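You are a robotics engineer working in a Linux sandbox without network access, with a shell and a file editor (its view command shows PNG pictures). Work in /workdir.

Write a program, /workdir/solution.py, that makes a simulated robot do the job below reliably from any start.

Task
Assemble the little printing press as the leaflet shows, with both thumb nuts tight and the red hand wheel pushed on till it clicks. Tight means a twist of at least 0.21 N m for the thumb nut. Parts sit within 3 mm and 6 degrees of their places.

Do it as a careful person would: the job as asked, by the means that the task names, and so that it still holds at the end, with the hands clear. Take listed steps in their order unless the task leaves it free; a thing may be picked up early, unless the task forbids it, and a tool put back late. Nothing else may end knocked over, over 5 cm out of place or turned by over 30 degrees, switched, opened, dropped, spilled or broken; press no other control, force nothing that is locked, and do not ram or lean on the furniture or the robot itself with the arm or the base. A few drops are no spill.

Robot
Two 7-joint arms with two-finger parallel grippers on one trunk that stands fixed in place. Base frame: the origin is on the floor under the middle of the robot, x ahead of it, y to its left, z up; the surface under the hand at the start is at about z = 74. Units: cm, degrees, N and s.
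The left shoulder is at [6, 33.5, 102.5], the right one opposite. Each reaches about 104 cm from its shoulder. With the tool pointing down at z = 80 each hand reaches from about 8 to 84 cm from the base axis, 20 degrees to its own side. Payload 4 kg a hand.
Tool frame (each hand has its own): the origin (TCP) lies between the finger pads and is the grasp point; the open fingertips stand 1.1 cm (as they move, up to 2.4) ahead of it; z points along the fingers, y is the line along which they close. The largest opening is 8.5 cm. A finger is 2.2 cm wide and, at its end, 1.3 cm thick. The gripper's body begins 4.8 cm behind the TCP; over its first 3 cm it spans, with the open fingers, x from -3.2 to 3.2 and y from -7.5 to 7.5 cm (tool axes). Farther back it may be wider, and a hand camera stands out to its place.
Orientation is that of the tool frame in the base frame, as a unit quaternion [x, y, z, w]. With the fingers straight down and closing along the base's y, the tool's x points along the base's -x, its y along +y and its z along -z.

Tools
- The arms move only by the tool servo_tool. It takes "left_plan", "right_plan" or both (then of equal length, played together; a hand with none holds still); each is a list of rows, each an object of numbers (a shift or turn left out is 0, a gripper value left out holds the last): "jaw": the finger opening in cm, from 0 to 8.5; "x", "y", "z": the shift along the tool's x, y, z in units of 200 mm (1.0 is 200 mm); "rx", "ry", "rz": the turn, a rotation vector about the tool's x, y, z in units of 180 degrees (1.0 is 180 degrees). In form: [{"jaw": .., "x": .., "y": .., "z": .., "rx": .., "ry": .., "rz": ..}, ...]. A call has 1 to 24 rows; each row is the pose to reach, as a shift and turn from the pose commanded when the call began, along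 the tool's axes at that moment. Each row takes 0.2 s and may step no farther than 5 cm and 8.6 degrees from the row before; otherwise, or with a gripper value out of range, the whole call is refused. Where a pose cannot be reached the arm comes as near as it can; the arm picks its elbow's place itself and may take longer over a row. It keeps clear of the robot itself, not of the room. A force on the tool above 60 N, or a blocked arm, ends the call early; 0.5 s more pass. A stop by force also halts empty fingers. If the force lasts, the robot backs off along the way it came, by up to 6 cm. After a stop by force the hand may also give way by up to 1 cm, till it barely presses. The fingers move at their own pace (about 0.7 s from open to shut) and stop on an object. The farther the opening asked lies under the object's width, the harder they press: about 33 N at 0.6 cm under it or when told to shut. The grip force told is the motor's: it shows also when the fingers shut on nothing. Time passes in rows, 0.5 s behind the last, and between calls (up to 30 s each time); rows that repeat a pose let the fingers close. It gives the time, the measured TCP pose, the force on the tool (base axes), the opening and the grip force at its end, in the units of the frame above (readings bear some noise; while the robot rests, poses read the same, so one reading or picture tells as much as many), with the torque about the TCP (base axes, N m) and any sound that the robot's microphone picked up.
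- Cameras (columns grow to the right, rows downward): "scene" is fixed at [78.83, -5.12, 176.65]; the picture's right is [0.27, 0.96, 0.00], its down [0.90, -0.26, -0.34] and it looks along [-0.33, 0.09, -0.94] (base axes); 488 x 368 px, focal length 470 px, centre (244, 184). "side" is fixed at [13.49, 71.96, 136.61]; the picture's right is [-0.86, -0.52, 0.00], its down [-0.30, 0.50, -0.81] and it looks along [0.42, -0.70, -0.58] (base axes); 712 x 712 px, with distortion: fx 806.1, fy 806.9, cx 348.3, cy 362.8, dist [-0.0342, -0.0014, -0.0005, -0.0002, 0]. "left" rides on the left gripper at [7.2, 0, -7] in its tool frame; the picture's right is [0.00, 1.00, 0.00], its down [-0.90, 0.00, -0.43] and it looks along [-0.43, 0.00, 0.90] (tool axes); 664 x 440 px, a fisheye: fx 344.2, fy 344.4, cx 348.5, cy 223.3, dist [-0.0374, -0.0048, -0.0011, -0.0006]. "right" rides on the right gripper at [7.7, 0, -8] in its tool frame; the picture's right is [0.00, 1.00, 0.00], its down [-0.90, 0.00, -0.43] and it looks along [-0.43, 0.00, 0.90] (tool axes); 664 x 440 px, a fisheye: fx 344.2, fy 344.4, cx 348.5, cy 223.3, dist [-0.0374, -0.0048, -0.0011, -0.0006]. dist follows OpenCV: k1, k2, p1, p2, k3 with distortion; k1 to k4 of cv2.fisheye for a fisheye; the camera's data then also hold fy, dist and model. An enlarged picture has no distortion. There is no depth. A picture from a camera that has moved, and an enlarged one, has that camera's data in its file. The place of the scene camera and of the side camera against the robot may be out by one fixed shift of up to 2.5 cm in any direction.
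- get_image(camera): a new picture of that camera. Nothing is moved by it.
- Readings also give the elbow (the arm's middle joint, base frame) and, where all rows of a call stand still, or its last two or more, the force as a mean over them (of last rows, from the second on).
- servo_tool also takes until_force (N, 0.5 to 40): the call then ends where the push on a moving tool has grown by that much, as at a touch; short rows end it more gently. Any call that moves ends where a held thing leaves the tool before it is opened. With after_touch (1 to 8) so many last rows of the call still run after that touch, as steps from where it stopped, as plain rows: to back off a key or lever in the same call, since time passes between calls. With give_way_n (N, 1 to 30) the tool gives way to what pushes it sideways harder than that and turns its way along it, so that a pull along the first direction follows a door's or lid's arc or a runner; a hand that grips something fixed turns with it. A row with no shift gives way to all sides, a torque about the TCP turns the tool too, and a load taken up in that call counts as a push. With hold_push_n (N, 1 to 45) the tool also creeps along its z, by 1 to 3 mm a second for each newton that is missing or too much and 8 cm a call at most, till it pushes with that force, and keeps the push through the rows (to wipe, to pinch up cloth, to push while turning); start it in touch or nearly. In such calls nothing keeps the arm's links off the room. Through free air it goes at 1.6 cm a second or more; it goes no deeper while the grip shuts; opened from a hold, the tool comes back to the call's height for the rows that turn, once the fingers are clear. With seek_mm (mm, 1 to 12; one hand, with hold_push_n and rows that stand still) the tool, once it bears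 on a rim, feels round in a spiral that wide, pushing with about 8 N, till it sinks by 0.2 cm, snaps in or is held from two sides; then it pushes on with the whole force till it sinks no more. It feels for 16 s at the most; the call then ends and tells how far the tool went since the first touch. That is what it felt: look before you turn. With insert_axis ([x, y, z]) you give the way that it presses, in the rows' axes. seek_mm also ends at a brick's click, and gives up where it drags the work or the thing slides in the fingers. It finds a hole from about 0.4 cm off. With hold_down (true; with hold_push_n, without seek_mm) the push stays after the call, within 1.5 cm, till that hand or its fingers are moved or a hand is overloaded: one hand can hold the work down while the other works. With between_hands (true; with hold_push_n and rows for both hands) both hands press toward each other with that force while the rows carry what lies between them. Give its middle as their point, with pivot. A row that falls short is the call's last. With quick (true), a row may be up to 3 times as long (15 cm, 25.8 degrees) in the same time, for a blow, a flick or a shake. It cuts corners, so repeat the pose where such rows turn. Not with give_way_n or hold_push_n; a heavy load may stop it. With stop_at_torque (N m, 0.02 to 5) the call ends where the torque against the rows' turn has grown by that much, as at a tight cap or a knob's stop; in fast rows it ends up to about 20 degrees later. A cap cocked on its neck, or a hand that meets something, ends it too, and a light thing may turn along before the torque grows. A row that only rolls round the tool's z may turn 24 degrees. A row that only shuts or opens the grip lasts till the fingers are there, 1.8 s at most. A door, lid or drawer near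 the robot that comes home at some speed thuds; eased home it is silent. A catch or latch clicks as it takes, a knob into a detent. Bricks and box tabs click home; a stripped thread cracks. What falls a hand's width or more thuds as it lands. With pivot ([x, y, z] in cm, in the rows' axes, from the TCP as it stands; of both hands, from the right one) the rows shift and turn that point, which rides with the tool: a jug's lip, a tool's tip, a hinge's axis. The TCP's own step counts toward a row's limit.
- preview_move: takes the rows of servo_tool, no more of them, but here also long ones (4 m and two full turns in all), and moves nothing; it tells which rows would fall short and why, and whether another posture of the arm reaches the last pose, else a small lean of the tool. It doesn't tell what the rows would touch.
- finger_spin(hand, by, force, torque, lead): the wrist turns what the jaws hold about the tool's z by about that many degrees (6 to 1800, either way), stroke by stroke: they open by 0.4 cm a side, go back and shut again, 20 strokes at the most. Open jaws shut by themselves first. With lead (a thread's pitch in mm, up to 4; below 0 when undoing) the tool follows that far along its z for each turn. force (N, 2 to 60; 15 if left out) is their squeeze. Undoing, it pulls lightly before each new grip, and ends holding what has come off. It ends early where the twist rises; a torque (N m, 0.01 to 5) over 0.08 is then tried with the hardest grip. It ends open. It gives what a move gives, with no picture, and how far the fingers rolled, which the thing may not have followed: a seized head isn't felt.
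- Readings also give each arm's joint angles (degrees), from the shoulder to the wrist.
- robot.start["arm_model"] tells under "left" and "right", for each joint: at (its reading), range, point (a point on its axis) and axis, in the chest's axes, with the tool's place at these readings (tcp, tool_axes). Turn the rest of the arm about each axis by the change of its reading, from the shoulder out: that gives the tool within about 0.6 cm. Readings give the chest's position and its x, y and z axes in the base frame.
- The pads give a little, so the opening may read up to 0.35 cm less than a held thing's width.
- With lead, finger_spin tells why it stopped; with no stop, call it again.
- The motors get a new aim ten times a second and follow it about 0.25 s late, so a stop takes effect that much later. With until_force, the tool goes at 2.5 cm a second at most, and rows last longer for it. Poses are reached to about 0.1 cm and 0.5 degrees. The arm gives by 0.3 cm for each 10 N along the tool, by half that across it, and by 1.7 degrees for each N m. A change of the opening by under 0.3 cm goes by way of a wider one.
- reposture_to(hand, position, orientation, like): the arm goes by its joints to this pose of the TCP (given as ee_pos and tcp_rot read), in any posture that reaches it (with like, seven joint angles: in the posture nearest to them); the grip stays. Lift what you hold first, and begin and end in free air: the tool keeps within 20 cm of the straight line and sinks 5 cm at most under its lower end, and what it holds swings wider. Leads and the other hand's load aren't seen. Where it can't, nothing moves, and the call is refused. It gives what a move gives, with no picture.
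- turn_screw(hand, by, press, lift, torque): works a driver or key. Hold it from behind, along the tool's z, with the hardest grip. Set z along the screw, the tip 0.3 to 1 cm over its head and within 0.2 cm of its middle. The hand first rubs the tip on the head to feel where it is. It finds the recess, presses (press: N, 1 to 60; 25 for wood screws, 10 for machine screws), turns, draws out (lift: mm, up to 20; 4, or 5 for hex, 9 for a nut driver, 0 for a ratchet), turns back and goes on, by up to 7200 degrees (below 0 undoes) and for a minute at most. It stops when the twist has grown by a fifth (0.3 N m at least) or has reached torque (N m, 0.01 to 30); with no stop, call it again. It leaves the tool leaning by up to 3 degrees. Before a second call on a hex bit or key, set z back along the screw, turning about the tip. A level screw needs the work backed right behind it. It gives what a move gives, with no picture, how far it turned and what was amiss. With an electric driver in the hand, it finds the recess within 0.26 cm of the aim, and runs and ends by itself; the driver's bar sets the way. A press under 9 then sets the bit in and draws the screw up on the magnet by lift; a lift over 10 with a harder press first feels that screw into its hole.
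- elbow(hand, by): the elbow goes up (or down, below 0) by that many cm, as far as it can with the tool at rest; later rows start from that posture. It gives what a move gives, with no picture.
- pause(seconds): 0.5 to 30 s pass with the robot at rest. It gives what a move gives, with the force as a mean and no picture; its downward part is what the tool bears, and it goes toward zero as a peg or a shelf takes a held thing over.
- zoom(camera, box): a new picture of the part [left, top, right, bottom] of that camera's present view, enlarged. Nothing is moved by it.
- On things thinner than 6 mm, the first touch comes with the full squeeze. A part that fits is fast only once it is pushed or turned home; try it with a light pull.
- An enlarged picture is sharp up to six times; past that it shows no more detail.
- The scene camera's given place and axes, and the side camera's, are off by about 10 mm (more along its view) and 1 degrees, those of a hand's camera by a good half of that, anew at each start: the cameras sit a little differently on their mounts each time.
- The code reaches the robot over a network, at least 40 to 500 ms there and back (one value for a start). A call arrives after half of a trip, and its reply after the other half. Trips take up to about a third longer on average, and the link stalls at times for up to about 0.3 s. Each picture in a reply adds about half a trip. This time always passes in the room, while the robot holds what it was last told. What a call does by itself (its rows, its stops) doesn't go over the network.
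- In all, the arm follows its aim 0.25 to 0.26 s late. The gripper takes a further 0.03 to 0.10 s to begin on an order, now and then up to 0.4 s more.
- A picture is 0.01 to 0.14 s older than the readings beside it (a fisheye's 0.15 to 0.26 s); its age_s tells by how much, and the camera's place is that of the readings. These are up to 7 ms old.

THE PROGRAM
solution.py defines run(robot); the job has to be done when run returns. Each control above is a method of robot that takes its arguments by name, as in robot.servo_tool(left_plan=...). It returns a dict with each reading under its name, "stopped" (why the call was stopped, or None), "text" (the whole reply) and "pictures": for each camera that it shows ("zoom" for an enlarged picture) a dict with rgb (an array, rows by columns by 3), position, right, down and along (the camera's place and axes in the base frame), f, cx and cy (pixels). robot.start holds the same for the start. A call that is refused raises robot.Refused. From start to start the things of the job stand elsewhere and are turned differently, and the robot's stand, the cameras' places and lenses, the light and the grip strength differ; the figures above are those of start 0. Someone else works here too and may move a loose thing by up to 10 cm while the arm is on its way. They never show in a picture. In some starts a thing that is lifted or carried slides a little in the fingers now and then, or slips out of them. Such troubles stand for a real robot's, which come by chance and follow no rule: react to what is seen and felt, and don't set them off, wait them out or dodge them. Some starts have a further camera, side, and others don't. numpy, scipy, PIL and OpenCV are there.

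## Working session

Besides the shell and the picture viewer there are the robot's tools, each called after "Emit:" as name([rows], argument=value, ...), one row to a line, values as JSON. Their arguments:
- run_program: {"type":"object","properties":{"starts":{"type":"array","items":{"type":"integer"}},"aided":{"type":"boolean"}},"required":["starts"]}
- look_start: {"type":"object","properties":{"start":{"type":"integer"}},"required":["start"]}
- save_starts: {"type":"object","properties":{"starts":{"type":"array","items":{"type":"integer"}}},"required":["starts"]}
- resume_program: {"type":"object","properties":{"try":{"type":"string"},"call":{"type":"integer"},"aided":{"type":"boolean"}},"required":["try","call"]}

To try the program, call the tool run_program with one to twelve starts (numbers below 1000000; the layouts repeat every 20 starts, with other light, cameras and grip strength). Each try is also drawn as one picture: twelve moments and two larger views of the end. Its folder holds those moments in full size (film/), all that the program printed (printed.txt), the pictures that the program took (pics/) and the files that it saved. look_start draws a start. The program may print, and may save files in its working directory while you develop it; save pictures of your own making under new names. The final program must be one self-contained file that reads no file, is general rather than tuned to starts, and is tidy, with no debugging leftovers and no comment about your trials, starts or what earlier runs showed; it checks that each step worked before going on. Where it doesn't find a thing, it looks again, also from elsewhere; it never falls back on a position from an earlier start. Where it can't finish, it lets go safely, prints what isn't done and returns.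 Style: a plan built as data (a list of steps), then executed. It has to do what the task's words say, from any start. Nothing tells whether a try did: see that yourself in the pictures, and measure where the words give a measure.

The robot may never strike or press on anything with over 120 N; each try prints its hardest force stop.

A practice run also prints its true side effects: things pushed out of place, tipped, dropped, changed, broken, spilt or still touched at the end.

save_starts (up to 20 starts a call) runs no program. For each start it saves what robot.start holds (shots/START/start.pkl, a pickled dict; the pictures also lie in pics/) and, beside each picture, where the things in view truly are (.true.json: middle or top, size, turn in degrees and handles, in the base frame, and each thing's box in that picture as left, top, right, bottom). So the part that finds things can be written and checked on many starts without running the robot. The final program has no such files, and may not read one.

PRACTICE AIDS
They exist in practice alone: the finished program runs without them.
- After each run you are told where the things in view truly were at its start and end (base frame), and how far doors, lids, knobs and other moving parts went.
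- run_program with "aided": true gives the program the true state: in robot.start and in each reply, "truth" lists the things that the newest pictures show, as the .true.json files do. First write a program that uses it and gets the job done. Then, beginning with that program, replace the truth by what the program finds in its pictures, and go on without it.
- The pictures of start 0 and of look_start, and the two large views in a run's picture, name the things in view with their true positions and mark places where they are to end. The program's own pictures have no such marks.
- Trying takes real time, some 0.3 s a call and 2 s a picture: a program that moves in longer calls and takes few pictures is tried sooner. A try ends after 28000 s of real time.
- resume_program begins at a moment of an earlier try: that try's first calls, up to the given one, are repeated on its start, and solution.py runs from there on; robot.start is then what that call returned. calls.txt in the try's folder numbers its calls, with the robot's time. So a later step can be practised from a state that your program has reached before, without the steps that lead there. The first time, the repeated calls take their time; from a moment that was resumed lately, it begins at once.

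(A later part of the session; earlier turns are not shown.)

```bash
cd /workdir; ls; wc -l src/*.py dev/*.py; cat dev/build.sh; ls runs | tail -30; free -m; nproc
```

```text
dev
pics
runs
shots
solution.py
src
start0
   162 src/a_geo.py
   382 src/b_view.py
   179 src/c_models.py
   248 src/d_arm.py
   291 src/e_bench.py
   428 src/f_job.py
    25 dev/collect.py
    36 dev/core.py
     6 dev/ed.py
    48 dev/exp1.py
    23 dev/exp2.py
    36 dev/exp3.py
    35 dev/expb.py
    44 dev/fitbear.py
    19 dev/fitframe.py
    48 dev/fitparts.py
    85 dev/hook.py
    67 dev/lib0.py
   127 dev/lib1.py
    32 dev/logs.py
    10 dev/mont.py
    42 dev/shapefit.py
    15 dev/stats.py
    20 dev/t_flip.py
    20 dev/t_grasp.py
    33 dev/t_hand.py
    28 dev/t_ident.py
   103 dev/vis.py
  2592 total
#!/bin/bash
# build.sh [extra.py] ; REPLAY="('folder',n)" optional; CLEAN=1 for the bare program
cd /workdir
if [ -n "$CLEAN" ]; then cat src/[a-z]_*.py | grep -v '#DBG$' > solution.py; exit; fi
{ cat src/[a-z]_*.py; [ -n "$1" ] && cat $1; echo "REPLAY=${REPLAY:-None}; DROPS=${DROPS:-None}; CAP=${CAP:-3000}"; cat dev/hook.py; } > solution.py
010_start112
010_start116
011_start120
011_start124
011_start127
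011_start129
012_start140
012_start141
012_start142
012_start143
012_start145
012_start146
012_start148
012_start149
012_start150
012_start151
012_start152
012_start154
013_start160
013_start161
013_start162
013_start163
013_start164
013_start165
013_start167
013_start168
013_start170
013_start171
013_start173
013_start175
               total        used        free      shared  buff/cache   available
Mem:            3987         353        3121          13         738        3633
Swap:              0           0           0
2
```

```bash
cd /workdir; cat src/a_geo.py src/b_view.py
```

```text
"""Assembles the little printing press as its leaflet shows.

The hand cameras are calibrated on the press frame. Each part is then found by colour, measured by
fitting its edges, picked up, measured again in the fingers, set in under a force guard and checked.
Poses are 4 x 4 matrices; units are cm, degrees, N and N m.
"""
from dataclasses import dataclass
from functools import lru_cache
from itertools import islice, permutations, product

import cv2
import numpy as np
from scipy.spatial import ConvexHull
from scipy.spatial.transform import Rotation

inv, norm = np.linalg.inv, np.linalg.norm
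X, Y, UP = np.eye(3)


class Setback(Exception):
    """A step did not work out this time."""


class DeadEnd(Exception):
    """Trying again will not help."""


# ---------------------------------------------------------------------------------------- geometry

def pose(position=(0, 0, 0), axes=np.eye(3)):
    T = np.eye(4)
    T[:3, :3], T[:3, 3] = axes, position
    return T


def shift(x=0.0, y=0.0, z=0.0):
    return pose((x, y, z))


def spin(vector):
    return cv2.Rodrigues(np.asarray(vector, float))[0]


def turn(axis, degrees):
    return pose(axes=spin(np.eye(3)["xyz".index(axis)] * np.radians(degrees)))


def rotvec(axes):
    return Rotation.from_matrix(axes[:3, :3]).as_rotvec()


def angle(a, b):
    """The angle between the orientations of two poses."""
    return np.degrees(np.arccos(np.clip(((a[:3, :3] * b[:3, :3]).sum() - 1) / 2, -1, 1)))


def heading(T):
    """The turn about the vertical that is contained in a rotation."""
    x, y, z, w = Rotation.from_matrix(T[:3, :3]).as_quat()
    return (np.degrees(2 * np.arctan2(z, w)) + 180) % 360 - 180


def tilt(direction):
    """How far a direction leans from straight up."""
    return np.degrees(np.arccos(np.clip(direction[2], -1, 1)))


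def aligning(source, target):
    """The least turn that takes one direction into another."""
    return pose(axes=Rotation.align_vectors([target], [source])[0].as_matrix())


def apart(a, b):
    return norm(a[:3, 3] - b[:3, 3])


def apply(T, points):
    return np.asarray(points, float) @ T[:3, :3].T + T[:3, 3]


def unit(vectors):
    return vectors / np.maximum(norm(vectors, axis=-1, keepdims=True), 1e-9)


def box(xs, ys, zs):
    return np.array(list(product(xs, ys, zs)), float)


def prism(xs, outline):
    return np.array([(x, y, z) for x in xs for y, z in outline], float)


def lathe(profile, axis="z", centre=(0, 0, 0), sides=36):
    a = (np.arange(sides) + 0.5) * 2 * np.pi / sides
    points = np.vstack([np.c_[r * np.cos(a), r * np.sin(a), np.full(sides, h)] for h, r in profile])
    return np.roll(points, "xyz".index(axis) + 1, axis=1) + centre


def oblong(xs, ys, z):
    return box(xs, ys, [z])[[0, 1, 3, 2]]


class Shape:
    """A body of convex pieces, with sample points along its edges and along marks on its faces."""

    def __init__(self, pieces, marks=(), spacing=0.2):
        self.pieces, self.corners, self.planes = pieces, np.vstack(pieces), []
        self.radius = norm(self.corners, axis=1).max()
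        edges = []
        for corners in pieces:
            hull = ConvexHull(corners)
            self.planes.append(np.unique(hull.equations.round(5), axis=0))
            normals = hull.equations[:, :3]
            edges += [(*corners[np.delete(hull.simplices[i], c)], normals[i], normals[j])
                      for (i, c), j in np.ndenumerate(hull.neighbors)
                      if j > i and normals[i] @ normals[j] < 0.9999]
        samples = self._sampled(edges, spacing)
        points, _, first, second = samples
        buried = self.holds(points + 0.02 * first - 0.004 * second)
        buried |= self.holds(points + 0.02 * second - 0.004 * first)
        samples = samples[:, ~buried]
        for loop, normal in marks:
            lines = [(a, b, normal, normal) for a, b in zip(loop, np.roll(loop, -1, 0))]
            samples = np.concatenate([samples, self._sampled(lines, spacing)], axis=1)
        self.points, self.tangents, self.first, self.second = samples
        bend = (self.first * self.second).sum(1)
        self.sharp = (bend < 0.6) | (bend > 0.9999)

    @staticmethod
    def _sampled(edges, spacing):
        rows = []
        for a, b, first, second in edges:
            count = max(1, round(norm(b - a) / spacing))
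            along = unit(b - a)
            rows += [(a + (b - a) * (i + 0.5) / count, along, first, second) for i in range(count)]
        return np.array(rows, float).transpose(1, 0, 2)

    def holds(self, points, depth=0.0):
        return np.any([(points @ p[:, :3].T + p[:, 3]).max(1) < -depth for p in self.planes], axis=0)

    def entries(self, origins, directions, margin=0.0):
        """How many of its lengths each ray runs until it enters the body; infinite for a miss."""
        nearest = np.full(len(origins), np.inf)
        for planes in self.planes:
            outside = origins @ planes[:, :3].T + planes[:, 3] - margin
            rate = directions @ planes[:, :3].T
            crossing = -outside / np.where(rate == 0, 1e-12, rate)
            enter = np.where(rate < 0, crossing, 0).max(1).clip(0)
            leave = np.where(rate >= 0, crossing, np.inf).min(1)
            nearest = np.minimum(nearest, np.where(enter < leave, enter, np.inf))
        return nearest

    def hides(self, eye, points, margin=-0.012):
        return self.entries(points, eye - points, margin) < 1

    def visible(self, eye):
        """Which edge samples an eye sees as outline or as a sharp edge."""
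        sight = eye - self.points
        a, b = (sight * self.first).sum(1), (sight * self.second).sum(1)
        index = np.flatnonzero((a * b < 0) | (self.sharp & (a > 0) & (b > 0)))
        return index[~self.hides(eye, self.points[index])]


# ------------------------------------------------------------------------------------------ vision

def to_pixels(lens, points):
    """Projects points given in the camera's own axes."""
    x, y, z = np.moveaxis(points, -1, 0)
    if lens.get("model") == "fisheye":
        r = np.maximum(np.hypot(x, y), 1e-9)
        theta = np.minimum(np.arctan2(r, z), 1.4)
        gain = theta * np.polyval([*lens["dist"][::-1], 1], theta ** 2) / r
    else:
        gain = 1 / np.maximum(z, 1e-3)
    return np.stack([lens["cx"] - 0.5 + lens["f"] * x * gain,
                     lens["cy"] - 0.5 + lens.get("fy", lens["f"]) * y * gain], axis=-1)


def camera_pose(picture):
    axes = np.c_[picture["right"], picture["down"], picture["along"]]
    return pose(picture["position"], Rotation.from_matrix(axes).as_matrix())


def sample(image, pixels):
    pixels = pixels.astype(np.float32)
    return cv2.remap(image, pixels[..., 0], pixels[..., 1], cv2.INTER_LINEAR,
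                     borderMode=cv2.BORDER_REPLICATE)


class View:
    """A picture, the pose of the arm's tool (or of the fixed camera) and the bodies that may hide things."""

    def __init__(self, picture, arm, tool, blockers):
        self.picture, self.arm, self.tool, self.blockers = picture, arm, tool, blockers
        self.rgb = cv2.GaussianBlur(picture["rgb"].astype(np.float32), (0, 0), 0.9)
        self.tone = np.sqrt(self.rgb / 255 + 0.02)
        self.size = np.array(self.rgb.shape[1::-1])

    @property
    def camera(self):
        return self.tool @ self.arm.mount if self.arm else self.tool

    @property
    def eye(self):
        return self.camera[:3, 3]

    def project(self, points):
        return to_pixels(self.picture, apply(inv(self.camera), points))

    def scale(self, point):
        """Pixels per cm at a point."""
        return self.picture["f"] / norm(point - self.eye)

    def frames(self, points):
        pixels = self.project(points)
        return ((pixels > 5) & (pixels < self.size - 6)).all(-1)

    def sees(self, points, margin=0.0):
        free = self.frames(points)
        for shape, T in self.blockers:
            free &= ~shape.hides(apply(inv(T), self.eye), apply(inv(T), points), margin)
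        return free

    def edges(self, shape, T, reach):
        """For the shape's visible edge samples: where they are, the way across each edge, how far
        that way the picture's own edge lies, and how clear it is."""
        index = shape.visible(apply(inv(T), self.eye))
        index = index[self.sees(apply(T, shape.points[index]))]
        if not len(index):
            return np.zeros((0, 3)), np.zeros((0, 3)), np.zeros(0), np.zeros(0)
        points, tangents = apply(T, shape.points[index]), shape.tangents[index] @ T[:3, :3].T
        across = unit(np.cross(points - self.eye, tangents))
        pixels = self.project(points)
        along = unit(self.project(points + 0.01 * tangents) - pixels)
        normal = along[:, ::-1] * [1, -1]
        scale = ((self.project(points + 0.01 * across) - pixels) * normal).sum(1) / 0.01
        span = max(1.5, reach * np.abs(scale).mean())
        steps = np.arange(-np.ceil(span) - 2, np.ceil(span) + 2.1, 0.5)
        lines = pixels[:, None] + steps[:, None] * normal[:, None]
        profile = sum(sample(self.tone, lines + side * along[:, None]) for side in (-1.5, 0, 1.5)) / 3
        slope = norm(profile[:, 2:] - profile[:, :-2], axis=2)
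        before, here, after, steps = slope[:, :-2], slope[:, 1:-1], slope[:, 2:], steps[2:-2]
        merit = np.minimum(here, 0.1 + 0.2 * here) * np.exp(-0.7 * (steps / span) ** 2)
        merit *= (here >= after) & (here > before)
        best = np.arange(len(index)), merit.argmax(1)
        curve = np.minimum(before[best] - 2 * here[best] + after[best], -1e-6)
        offset = steps[best[1]] + 0.25 * (before[best] - after[best]) / curve
        return points, across, offset / scale, np.clip(here[best] / 0.04, 0, 1) * (merit[best] > 0)


def fit(shape, T, views, reaches, stiffness=0.0, axes=np.eye(3), calibrate=False):
    """Moves a shape until its edges lie on those in the views. The stiffness holds its shifts and
    turns along the given axes back; with calibrate, the camera's mount is fitted along with it."""
    count = 12 if calibrate else 6
    hold = np.r_[np.broadcast_to(stiffness, 6), np.zeros(count - 6)]
    moved = np.zeros(count)
    for reach in reaches:
        rows, offsets, weights = [], [], []
        for view in views:
            points, across, offset, clarity = view.edges(shape, T, reach)
            row = [across @ axes, np.cross(points - T[:3, 3], across) @ axes]
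            if calibrate:
                own = view.camera[:3, :3]
                row += [-across @ own, -np.cross(points - view.eye, across) @ own]
            rows.append(np.hstack(row))
            offsets.append(offset)
            weights.append(clarity)
        J, offset, clarity = np.vstack(rows), np.hstack(offsets), np.hstack(weights)
        step = np.zeros(count)
        for power in (1, 1, 2, 2, 2):
            weight = clarity / (1 + ((offset - J @ step) / (0.3 * reach)) ** 2) ** power
            step = np.linalg.solve(J.T @ (J * weight[:, None]) + np.diag(hold + 0.05),
                                   J.T @ (weight * offset) - hold * moved)
        moved += step
        T = pose(T[:3, 3] + axes @ step[:3], spin(axes @ step[3:6]) @ T[:3, :3])
        if calibrate:
            views[0].arm.mount = views[0].arm.mount @ pose(step[6:9], spin(step[9:]))
    return T


def agreement(shape, T, views, tolerance=0.05):
    """For each visible edge sample of a shape, how well the pictures bear it out, from 0 to 1."""
    offset, clarity = np.hstack([view.edges(shape, T, 2 * tolerance)[2:] for view in views])
    return np.minimum(2 * clarity, 1) * np.exp(-(offset / tolerance) ** 2)


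def support(shape, T, views, tolerance=0.05):
    """The share of a shape's visible edges that the pictures bear out."""
    agreed = agreement(shape, T, views, tolerance)
    return agreed.sum() / max(len(agreed), 25)


def best_fit(shape, guesses, view, stiffness, axes=np.eye(3)):
    """Fits a shape from one guess after another until the picture bears it out well; gives the best
    pose and its support."""
    best = None, -1.0
    for rank, guess in enumerate(guesses):
        T = fit(shape, guess, [view], (0.3, 0.2, 0.12, 0.08, 0.05, 0.05), stiffness, axes)
        best = max(best, (T, support(shape, T, [view], 0.04) - 0.04 * (rank > 0)), key=lambda pair: pair[1])
        if best[1] > 0.8:
            break
    return best


def is_deep_green(rgb):
    return (rgb[..., 1] + 8 > 1.13 * (rgb[..., 0] + 8)) & (rgb[..., 1] > 25)


def board_colour(view, frame):
    """The colour that the beige board under the press frame has in this picture."""
    around = box(np.arange(-11, 19.1), np.arange(-38, 38.1), [0])
    around = apply(frame, around[(np.abs(around[:, 0]) > 7) | (np.abs(around[:, 1]) > 10.5)])
    colours = sample(view.rgb, view.project(around)[None])[0]
    colours = colours[view.sees(around) & ~is_deep_green(colours)]
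    return np.median(colours if len(colours) > 30 else view.rgb.reshape(-1, 3), axis=0)


def coloured(rgb, board, name):
    """Which pixels have the named colour, judged against the board's to allow for the light."""
    red, green, blue = np.moveaxis(np.log((rgb + 8) / (board + 8)), -1, 0)
    return COLOURS[name](green, green - red, blue - green)


COLOURS = {
    "ground": lambda light, greener, bluer: (np.abs(light + 0.15) < 0.6) & (np.abs(bluer + 0.03) < 0.13) & (greener < 0.07) & (greener > -0.33),
    "green": lambda light, greener, bluer: greener - 0.4 * np.abs(bluer) > 0.08,
    "yellow": lambda light, greener, bluer: (bluer < -0.24) & (greener > -0.55),
    "red": lambda light, greener, bluer: (greener < -0.4) & (bluer > -0.15),
    "black": lambda light, greener, bluer: (light < -0.5) & (bluer > 0.06) & (np.abs(greener - 0.05) < 0.12),
    "white": lambda light, greener, bluer: (light > -0.05) & (bluer > 0.085),
    "grey": lambda light, greener, bluer: (light > -0.9) & (bluer > 0.085) & (np.abs(greener - 0.07) < 0.1),
}


def hull_measures(pixels):
    moments = cv2.moments(cv2.convexHull(pixels.astype(np.float32)))
    return np.array([moments["m10"], moments["m01"]]) / moments["m00"], moments["m00"]


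def frame_in(view, T):
    """The press frame's pose from one enlarged picture, beginning with its green silhouette."""
    green = coloured(view.rgb, board_colour(view, T), "green").astype(np.uint8)
    green = cv2.morphologyEx(green, cv2.MORPH_OPEN, np.ones((7, 7)))
    outlines = cv2.findContours(green, cv2.RETR_EXTERNAL, cv2.CHAIN_APPROX_NONE)[0]
    if not outlines:
        return T, 0.0
    middle, area = hull_measures(max(outlines, key=cv2.contourArea)[:, 0])
    casting = FRAME.corners[FRAME.corners[:, 2] < 9.9]
    best = T, 0.0
    for yaw in (0, 8, -8, 18, -18, 30, -30, 45, -45):
        guess = T @ turn("z", yaw)
        for _ in range(6):
            drawn, drawn_area = hull_measures(view.project(apply(guess, casting)))
            centre = apply(inv(view.camera), apply(guess, (0, 0, 3)))
            slide = np.r_[(middle - drawn) * centre[2] / view.picture["f"], 0]
            step = (centre + slide) * np.clip(np.sqrt(drawn_area / area), 0.9, 1.1) - centre
            guess = pose(view.camera[:3, :3] @ step) @ guess
        guess = fit(FRAME, guess, [view], (0.6, 0.5, 0.4), (0, 0, 0, 3e4, 3e4, 0))
        guess = fit(FRAME, guess, [view], (0.3, 0.2, 0.12, 0.08))
        best = max(best, (guess, support(FRAME, guess, [view], 0.07)), key=lambda pair: pair[1])
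        if best[1] > 0.6:
            break
    return best


class Plan:
    """A level grid over part of the table, onto which pictures are laid."""

    def __init__(self, centre, half_sizes, cell):
        self.cell = cell
        offsets = [cell * np.arange(-round(half / cell), round(half / cell) + 1) for half in half_sizes]
        self.points = np.dstack(np.meshgrid(*offsets, [0.0], indexing="ij")) + centre
        self.shape = self.points.shape[:2]

    def laid(self, view, image):
        return sample(image.astype(np.float32), view.project(self.points))

    def seen(self, view, bodies=()):
        """Which cells a picture shows, leaving out the silhouettes of its blockers and of the bodies."""
        hidden, origin = np.zeros(self.shape, np.uint8), self.points[0, 0]
        for shape, T in view.blockers + list(bodies):
            for corners in shape.pieces:
                rays = apply(T, corners) - view.eye
                spots = view.eye + rays * (origin[2] - view.eye[2]) / np.minimum(rays[:, 2:], -0.5)
                cells = np.rint((spots - origin)[:, 1::-1] / self.cell).astype(np.int32)
                cv2.fillConvexPoly(hidden, cv2.convexHull(cells), 1)
        return view.frames(self.points) & (cv2.dilate(hidden, np.ones((3, 3))) == 0)

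    def share(self, image, yaw, outer, inner=(0, 0), ahead=0.0):
        """The mean of a map over a turned rectangle, less an inner one, round every cell."""
        count = int(np.ceil((norm(outer) / 2 + abs(ahead)) / self.cell))
        x, y = np.mgrid[-count:count + 1, -count:count + 1] * self.cell
        c, s = np.cos(np.radians(yaw)), np.sin(np.radians(yaw))
        along, across = 2 * np.abs(c * x + s * y - ahead), 2 * np.abs(c * y - s * x)
        kernel = (along <= outer[0]) & (across <= outer[1]) & ~((along < inner[0]) & (across < inner[1]))
        return cv2.filter2D(image, -1, kernel / kernel.sum(), borderType=cv2.BORDER_CONSTANT)

    def peaks(self, scores, least, spacing):
        """The best places of a map, best first."""
        scores, found = scores.copy(), []
        while scores.max() > least and len(found) < 6:
            found.append((scores.max(), self.points[np.unravel_index(scores.argmax(), self.shape)]))
            scores[norm(self.points - found[-1][1], axis=2) < spacing] = 0
        return found


def sightings(part, views, plan, frame, bodies):
    """Where patches of the part's colour and size show in whole pictures, the likeliest first."""
    best = np.zeros(plan.shape)
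    patch = np.array(part.patch)
    for view in views:
        usable, board = plan.seen(view, bodies), board_colour(view, frame)
        own, ground = (plan.laid(view, coloured(view.rgb, board, name)) * usable for name in (part.colour, "ground"))
        ground = np.maximum(ground, 0.6 * ~usable).astype(np.float32)
        steepness = unit(view.eye - plan.points)[..., 2]
        for yaw in range(0, 180, 15) if patch[0] != patch[1] else (0,):
            inside = plan.share(own, yaw, patch)
            alike, bare = (plan.share(image, yaw, patch + 5, patch + 2.4) for image in (own, ground))
            best = np.maximum(best, (inside - 2 * alike) * (0.3 + 0.7 * bare) * (0.4 + 0.6 * steepness))
    return [place for _, place in plan.peaks(best, 0.2, 0.5 * patch[0] + 1.2)]


def changes(before, after, spots):
    """Of the spots, those at which two pictures of the fixed camera differ."""
    changed = norm(after.tone - before.tone, axis=2) > 0.045
    changed = cv2.morphologyEx(changed.astype(np.uint8), cv2.MORPH_CLOSE, np.ones((5, 5)))
    _, _, sizes, middles = cv2.connectedComponentsWithStats(changed)
    pixels, found = after.project(spots), []
    for middle in middles[1:][sizes[1:, cv2.CC_STAT_AREA] >= 8]:
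        misses = norm(pixels - middle, axis=1)
        if misses.min() < 4:
            found.append(spots[np.argmin(misses - 0.3 * spots[:, 2])])
    return found


def frame_among(views, plan):
    """The press frame's rough pose: the patch of deep green that is as large as its base."""
    seen = [plan.seen(view) for view in views]
    green = sum(plan.laid(view, is_deep_green(view.rgb)) * mask for view, mask in zip(views, seen))
    green = (green / np.maximum(sum(seen), 1)).astype(np.float32)
    found = []
    for yaw in range(-90, 90, 3):
        scores = plan.share(green, yaw, (12, 19)) - plan.share(green, yaw, (16, 23), (12, 19))
        found += [(score, shift(*place[:2], BOARD_LEVEL) @ turn("z", yaw))
                  for score, place in plan.peaks(scores, 0.35, 200)]
    return max(found, key=lambda pair: pair[0], default=(0, None))[1]


def leaflet_in(views, plan, frame):
    """The pose of the leaflet's foot: a long white strip with bare ground before it and beside it."""
    white = np.max([plan.laid(view, coloured(view.rgb, board_colour(view, frame), "white")) * plan.seen(view)
                    for view in views], axis=0)
    found = []
    for yaw in heading(frame) + np.arange(-12, 13, 2):
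        scores = plan.share(white, yaw, (1.5, 42), ahead=0.75) - plan.share(white, yaw, (1.5, 42), ahead=-1.0)
        scores -= 0.3 * plan.share(white, yaw, (1.5, 48), (2, 43), ahead=0.75)
        found += [(score, pose(place) @ turn("z", yaw)) for score, place in plan.peaks(scores, 0.55, 100)]
    return max(found, key=lambda pair: pair[0], default=(0, None))[1]


def edge_responses(image):
    """For eight directions, how near each cell lies to an edge across that direction."""
    dx, dy = np.gradient(image, axis=(0, 1))
    slopes = [norm(np.cos(a) * dx + np.sin(a) * dy, axis=2) for a in np.arange(8) * np.pi / 8]
    maps = []
    for k, slope in enumerate(slopes):
        edge = np.clip((slope - 1.5 * slopes[k - 4]) / 0.035, 0, 1).astype(np.float32)
        maps.append(np.maximum.reduce([weight * cv2.dilate(edge, np.ones((size, size)))
                                       for size, weight in ((1, 1.0), (3, 0.85), (5, 0.45))]))
    return np.array(maps) - 0.5 * np.mean(maps, axis=0)


def search(shape, views, centre, guesses, scope):
    """Slides each guess (axes, and heights to try) over a level plane round the centre; gives the
    poses that match the pictures' edges best."""
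    cell = max(0.08, shape.radius / 45)
    plan = Plan(centre, [1.3 * shape.radius + scope + 1.5] * 2, cell)
    maps = [edge_responses(plan.laid(view, cv2.GaussianBlur(view.tone, (0, 0), 0.4 * cell * view.scale(centre))))
            for view in views]
    slides = np.array(list(product(range(-int(scope / cell), int(scope / cell) + 1, 2), repeat=2)))
    flat_slides = slides[:, 0] * plan.shape[1] + slides[:, 1]
    ranked = []
    for axes, heights in guesses:
        outlines = []
        for view in views:
            index = shape.visible(axes.T @ (view.eye - centre))
            index = index[np.linspace(0, len(index) - 1, 70).astype(int)]
            outlines.append((shape.points[index] @ axes.T, shape.tangents[index] @ axes.T))
        for height in heights:
            place, scores = np.r_[centre[:2], height], 0.0
            for view, responses, (points, tangents) in zip(views, maps, outlines):
                rays = points + place - view.eye
                spots = view.eye + rays * (centre[2] - view.eye[2]) / rays[:, 2:]
                cells = np.rint((spots - plan.points[0, 0])[:, :2] / cell).astype(int)
                across = np.cross(rays, tangents)
                bins = np.rint(np.arctan2(across[:, 1], across[:, 0]) * 8 / np.pi).astype(int) % 8
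                flat = (bins * plan.shape[0] + cells[:, 0]) * plan.shape[1] + cells[:, 1]
                scores = scores + responses.take(flat[:, None] + flat_slides, mode="clip").mean(0)
            ranked.append((scores.max(), pose(place + np.r_[slides[scores.argmax()] * cell, 0], axes)))
    return [T for _, T in sorted(ranked, key=lambda pair: -pair[0])]


def likeness(part, T, views):
    """How much speaks for a part at a pose in all, and the share of its edges and colour that does."""
    body = part.shape.pieces[0]
    inner = apply(T, 0.4 * body.mean(0) + 0.6 * body)
    shares = []
    for view in views:
        board = view.arm.board * np.median(view.rgb[::8, ::8, 1]) / view.arm.board[1]
        colours = sample(view.rgb, view.project(np.r_[inner, (inner + T[:3, 3]) / 2])[None])
        shares.append(np.any([coloured(colours, board, name) for name in part.hues], axis=0).mean())
    agreed = agreement(part.shape, T, views) * min(1.0, 0.4 + 1.5 * np.mean(shares))
    return (agreed - 0.3).sum(), agreed.sum() / max(len(agreed), 0.3 * part.shape.sharp.sum())


def identify(part, views, centre, levels, scope, possible):
    """Finds a part near the centre, resting on one of the levels: upright, on another side, or aslant.
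    Gives its pose and how well that is borne out."""
    def weigh(poses):
        return [(*likeness(part, T, views), T) for T in poses if possible(part, T, 0.25)]

    ranked = [(-np.inf, 0.0, pose(centre))]
    for ups in part.attitudes():
        guesses = []
        for up in ups:
            heights = np.array(levels) - (part.shape.corners @ up).min()
            guesses += [((turn("z", yaw) @ aligning(up, UP))[:3, :3], heights) for yaw in part.yaws(up)]
        hits = islice((T for T in search(part.shape, views, centre, guesses, scope) if possible(part, T, 0.45)), 8)
        hits = [fit(part.shape, T, views, (0.35, 0.25), (0, 0, 0, 20, 20, 0)) for T in hits]
        ranked += weigh(fit(part.shape, T, views, (0.2, 0.12, 0.08, 0.06)) for T in hits)
        ranked += weigh(fit(part.shape, T, views, (0.3, 0.3, 0.2, 0.2, 0.12, 0.08, 0.06))
                        for T in max(ranked, key=lambda hit: hit[0])[2] @ np.array(HALF_TURNS))
        _, score, T = max(ranked, key=lambda hit: hit[0])
        if score > part.sure:
            break
    return part.righted(T, views), score


def cluttered(points, views, frame):
    """Which of some sets of points may lie inside something: no picture shows bare ground behind them."""
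    seen = np.array([view.sees(points.reshape(-1, 3), 0.15).reshape(points.shape[:2]) for view in views])
    bare = np.array([coloured(sample(view.rgb, view.project(points)), board_colour(view, frame), "ground")
                     for view in views])
    return seen.any(0) & ~(seen & bare).any(0)
```

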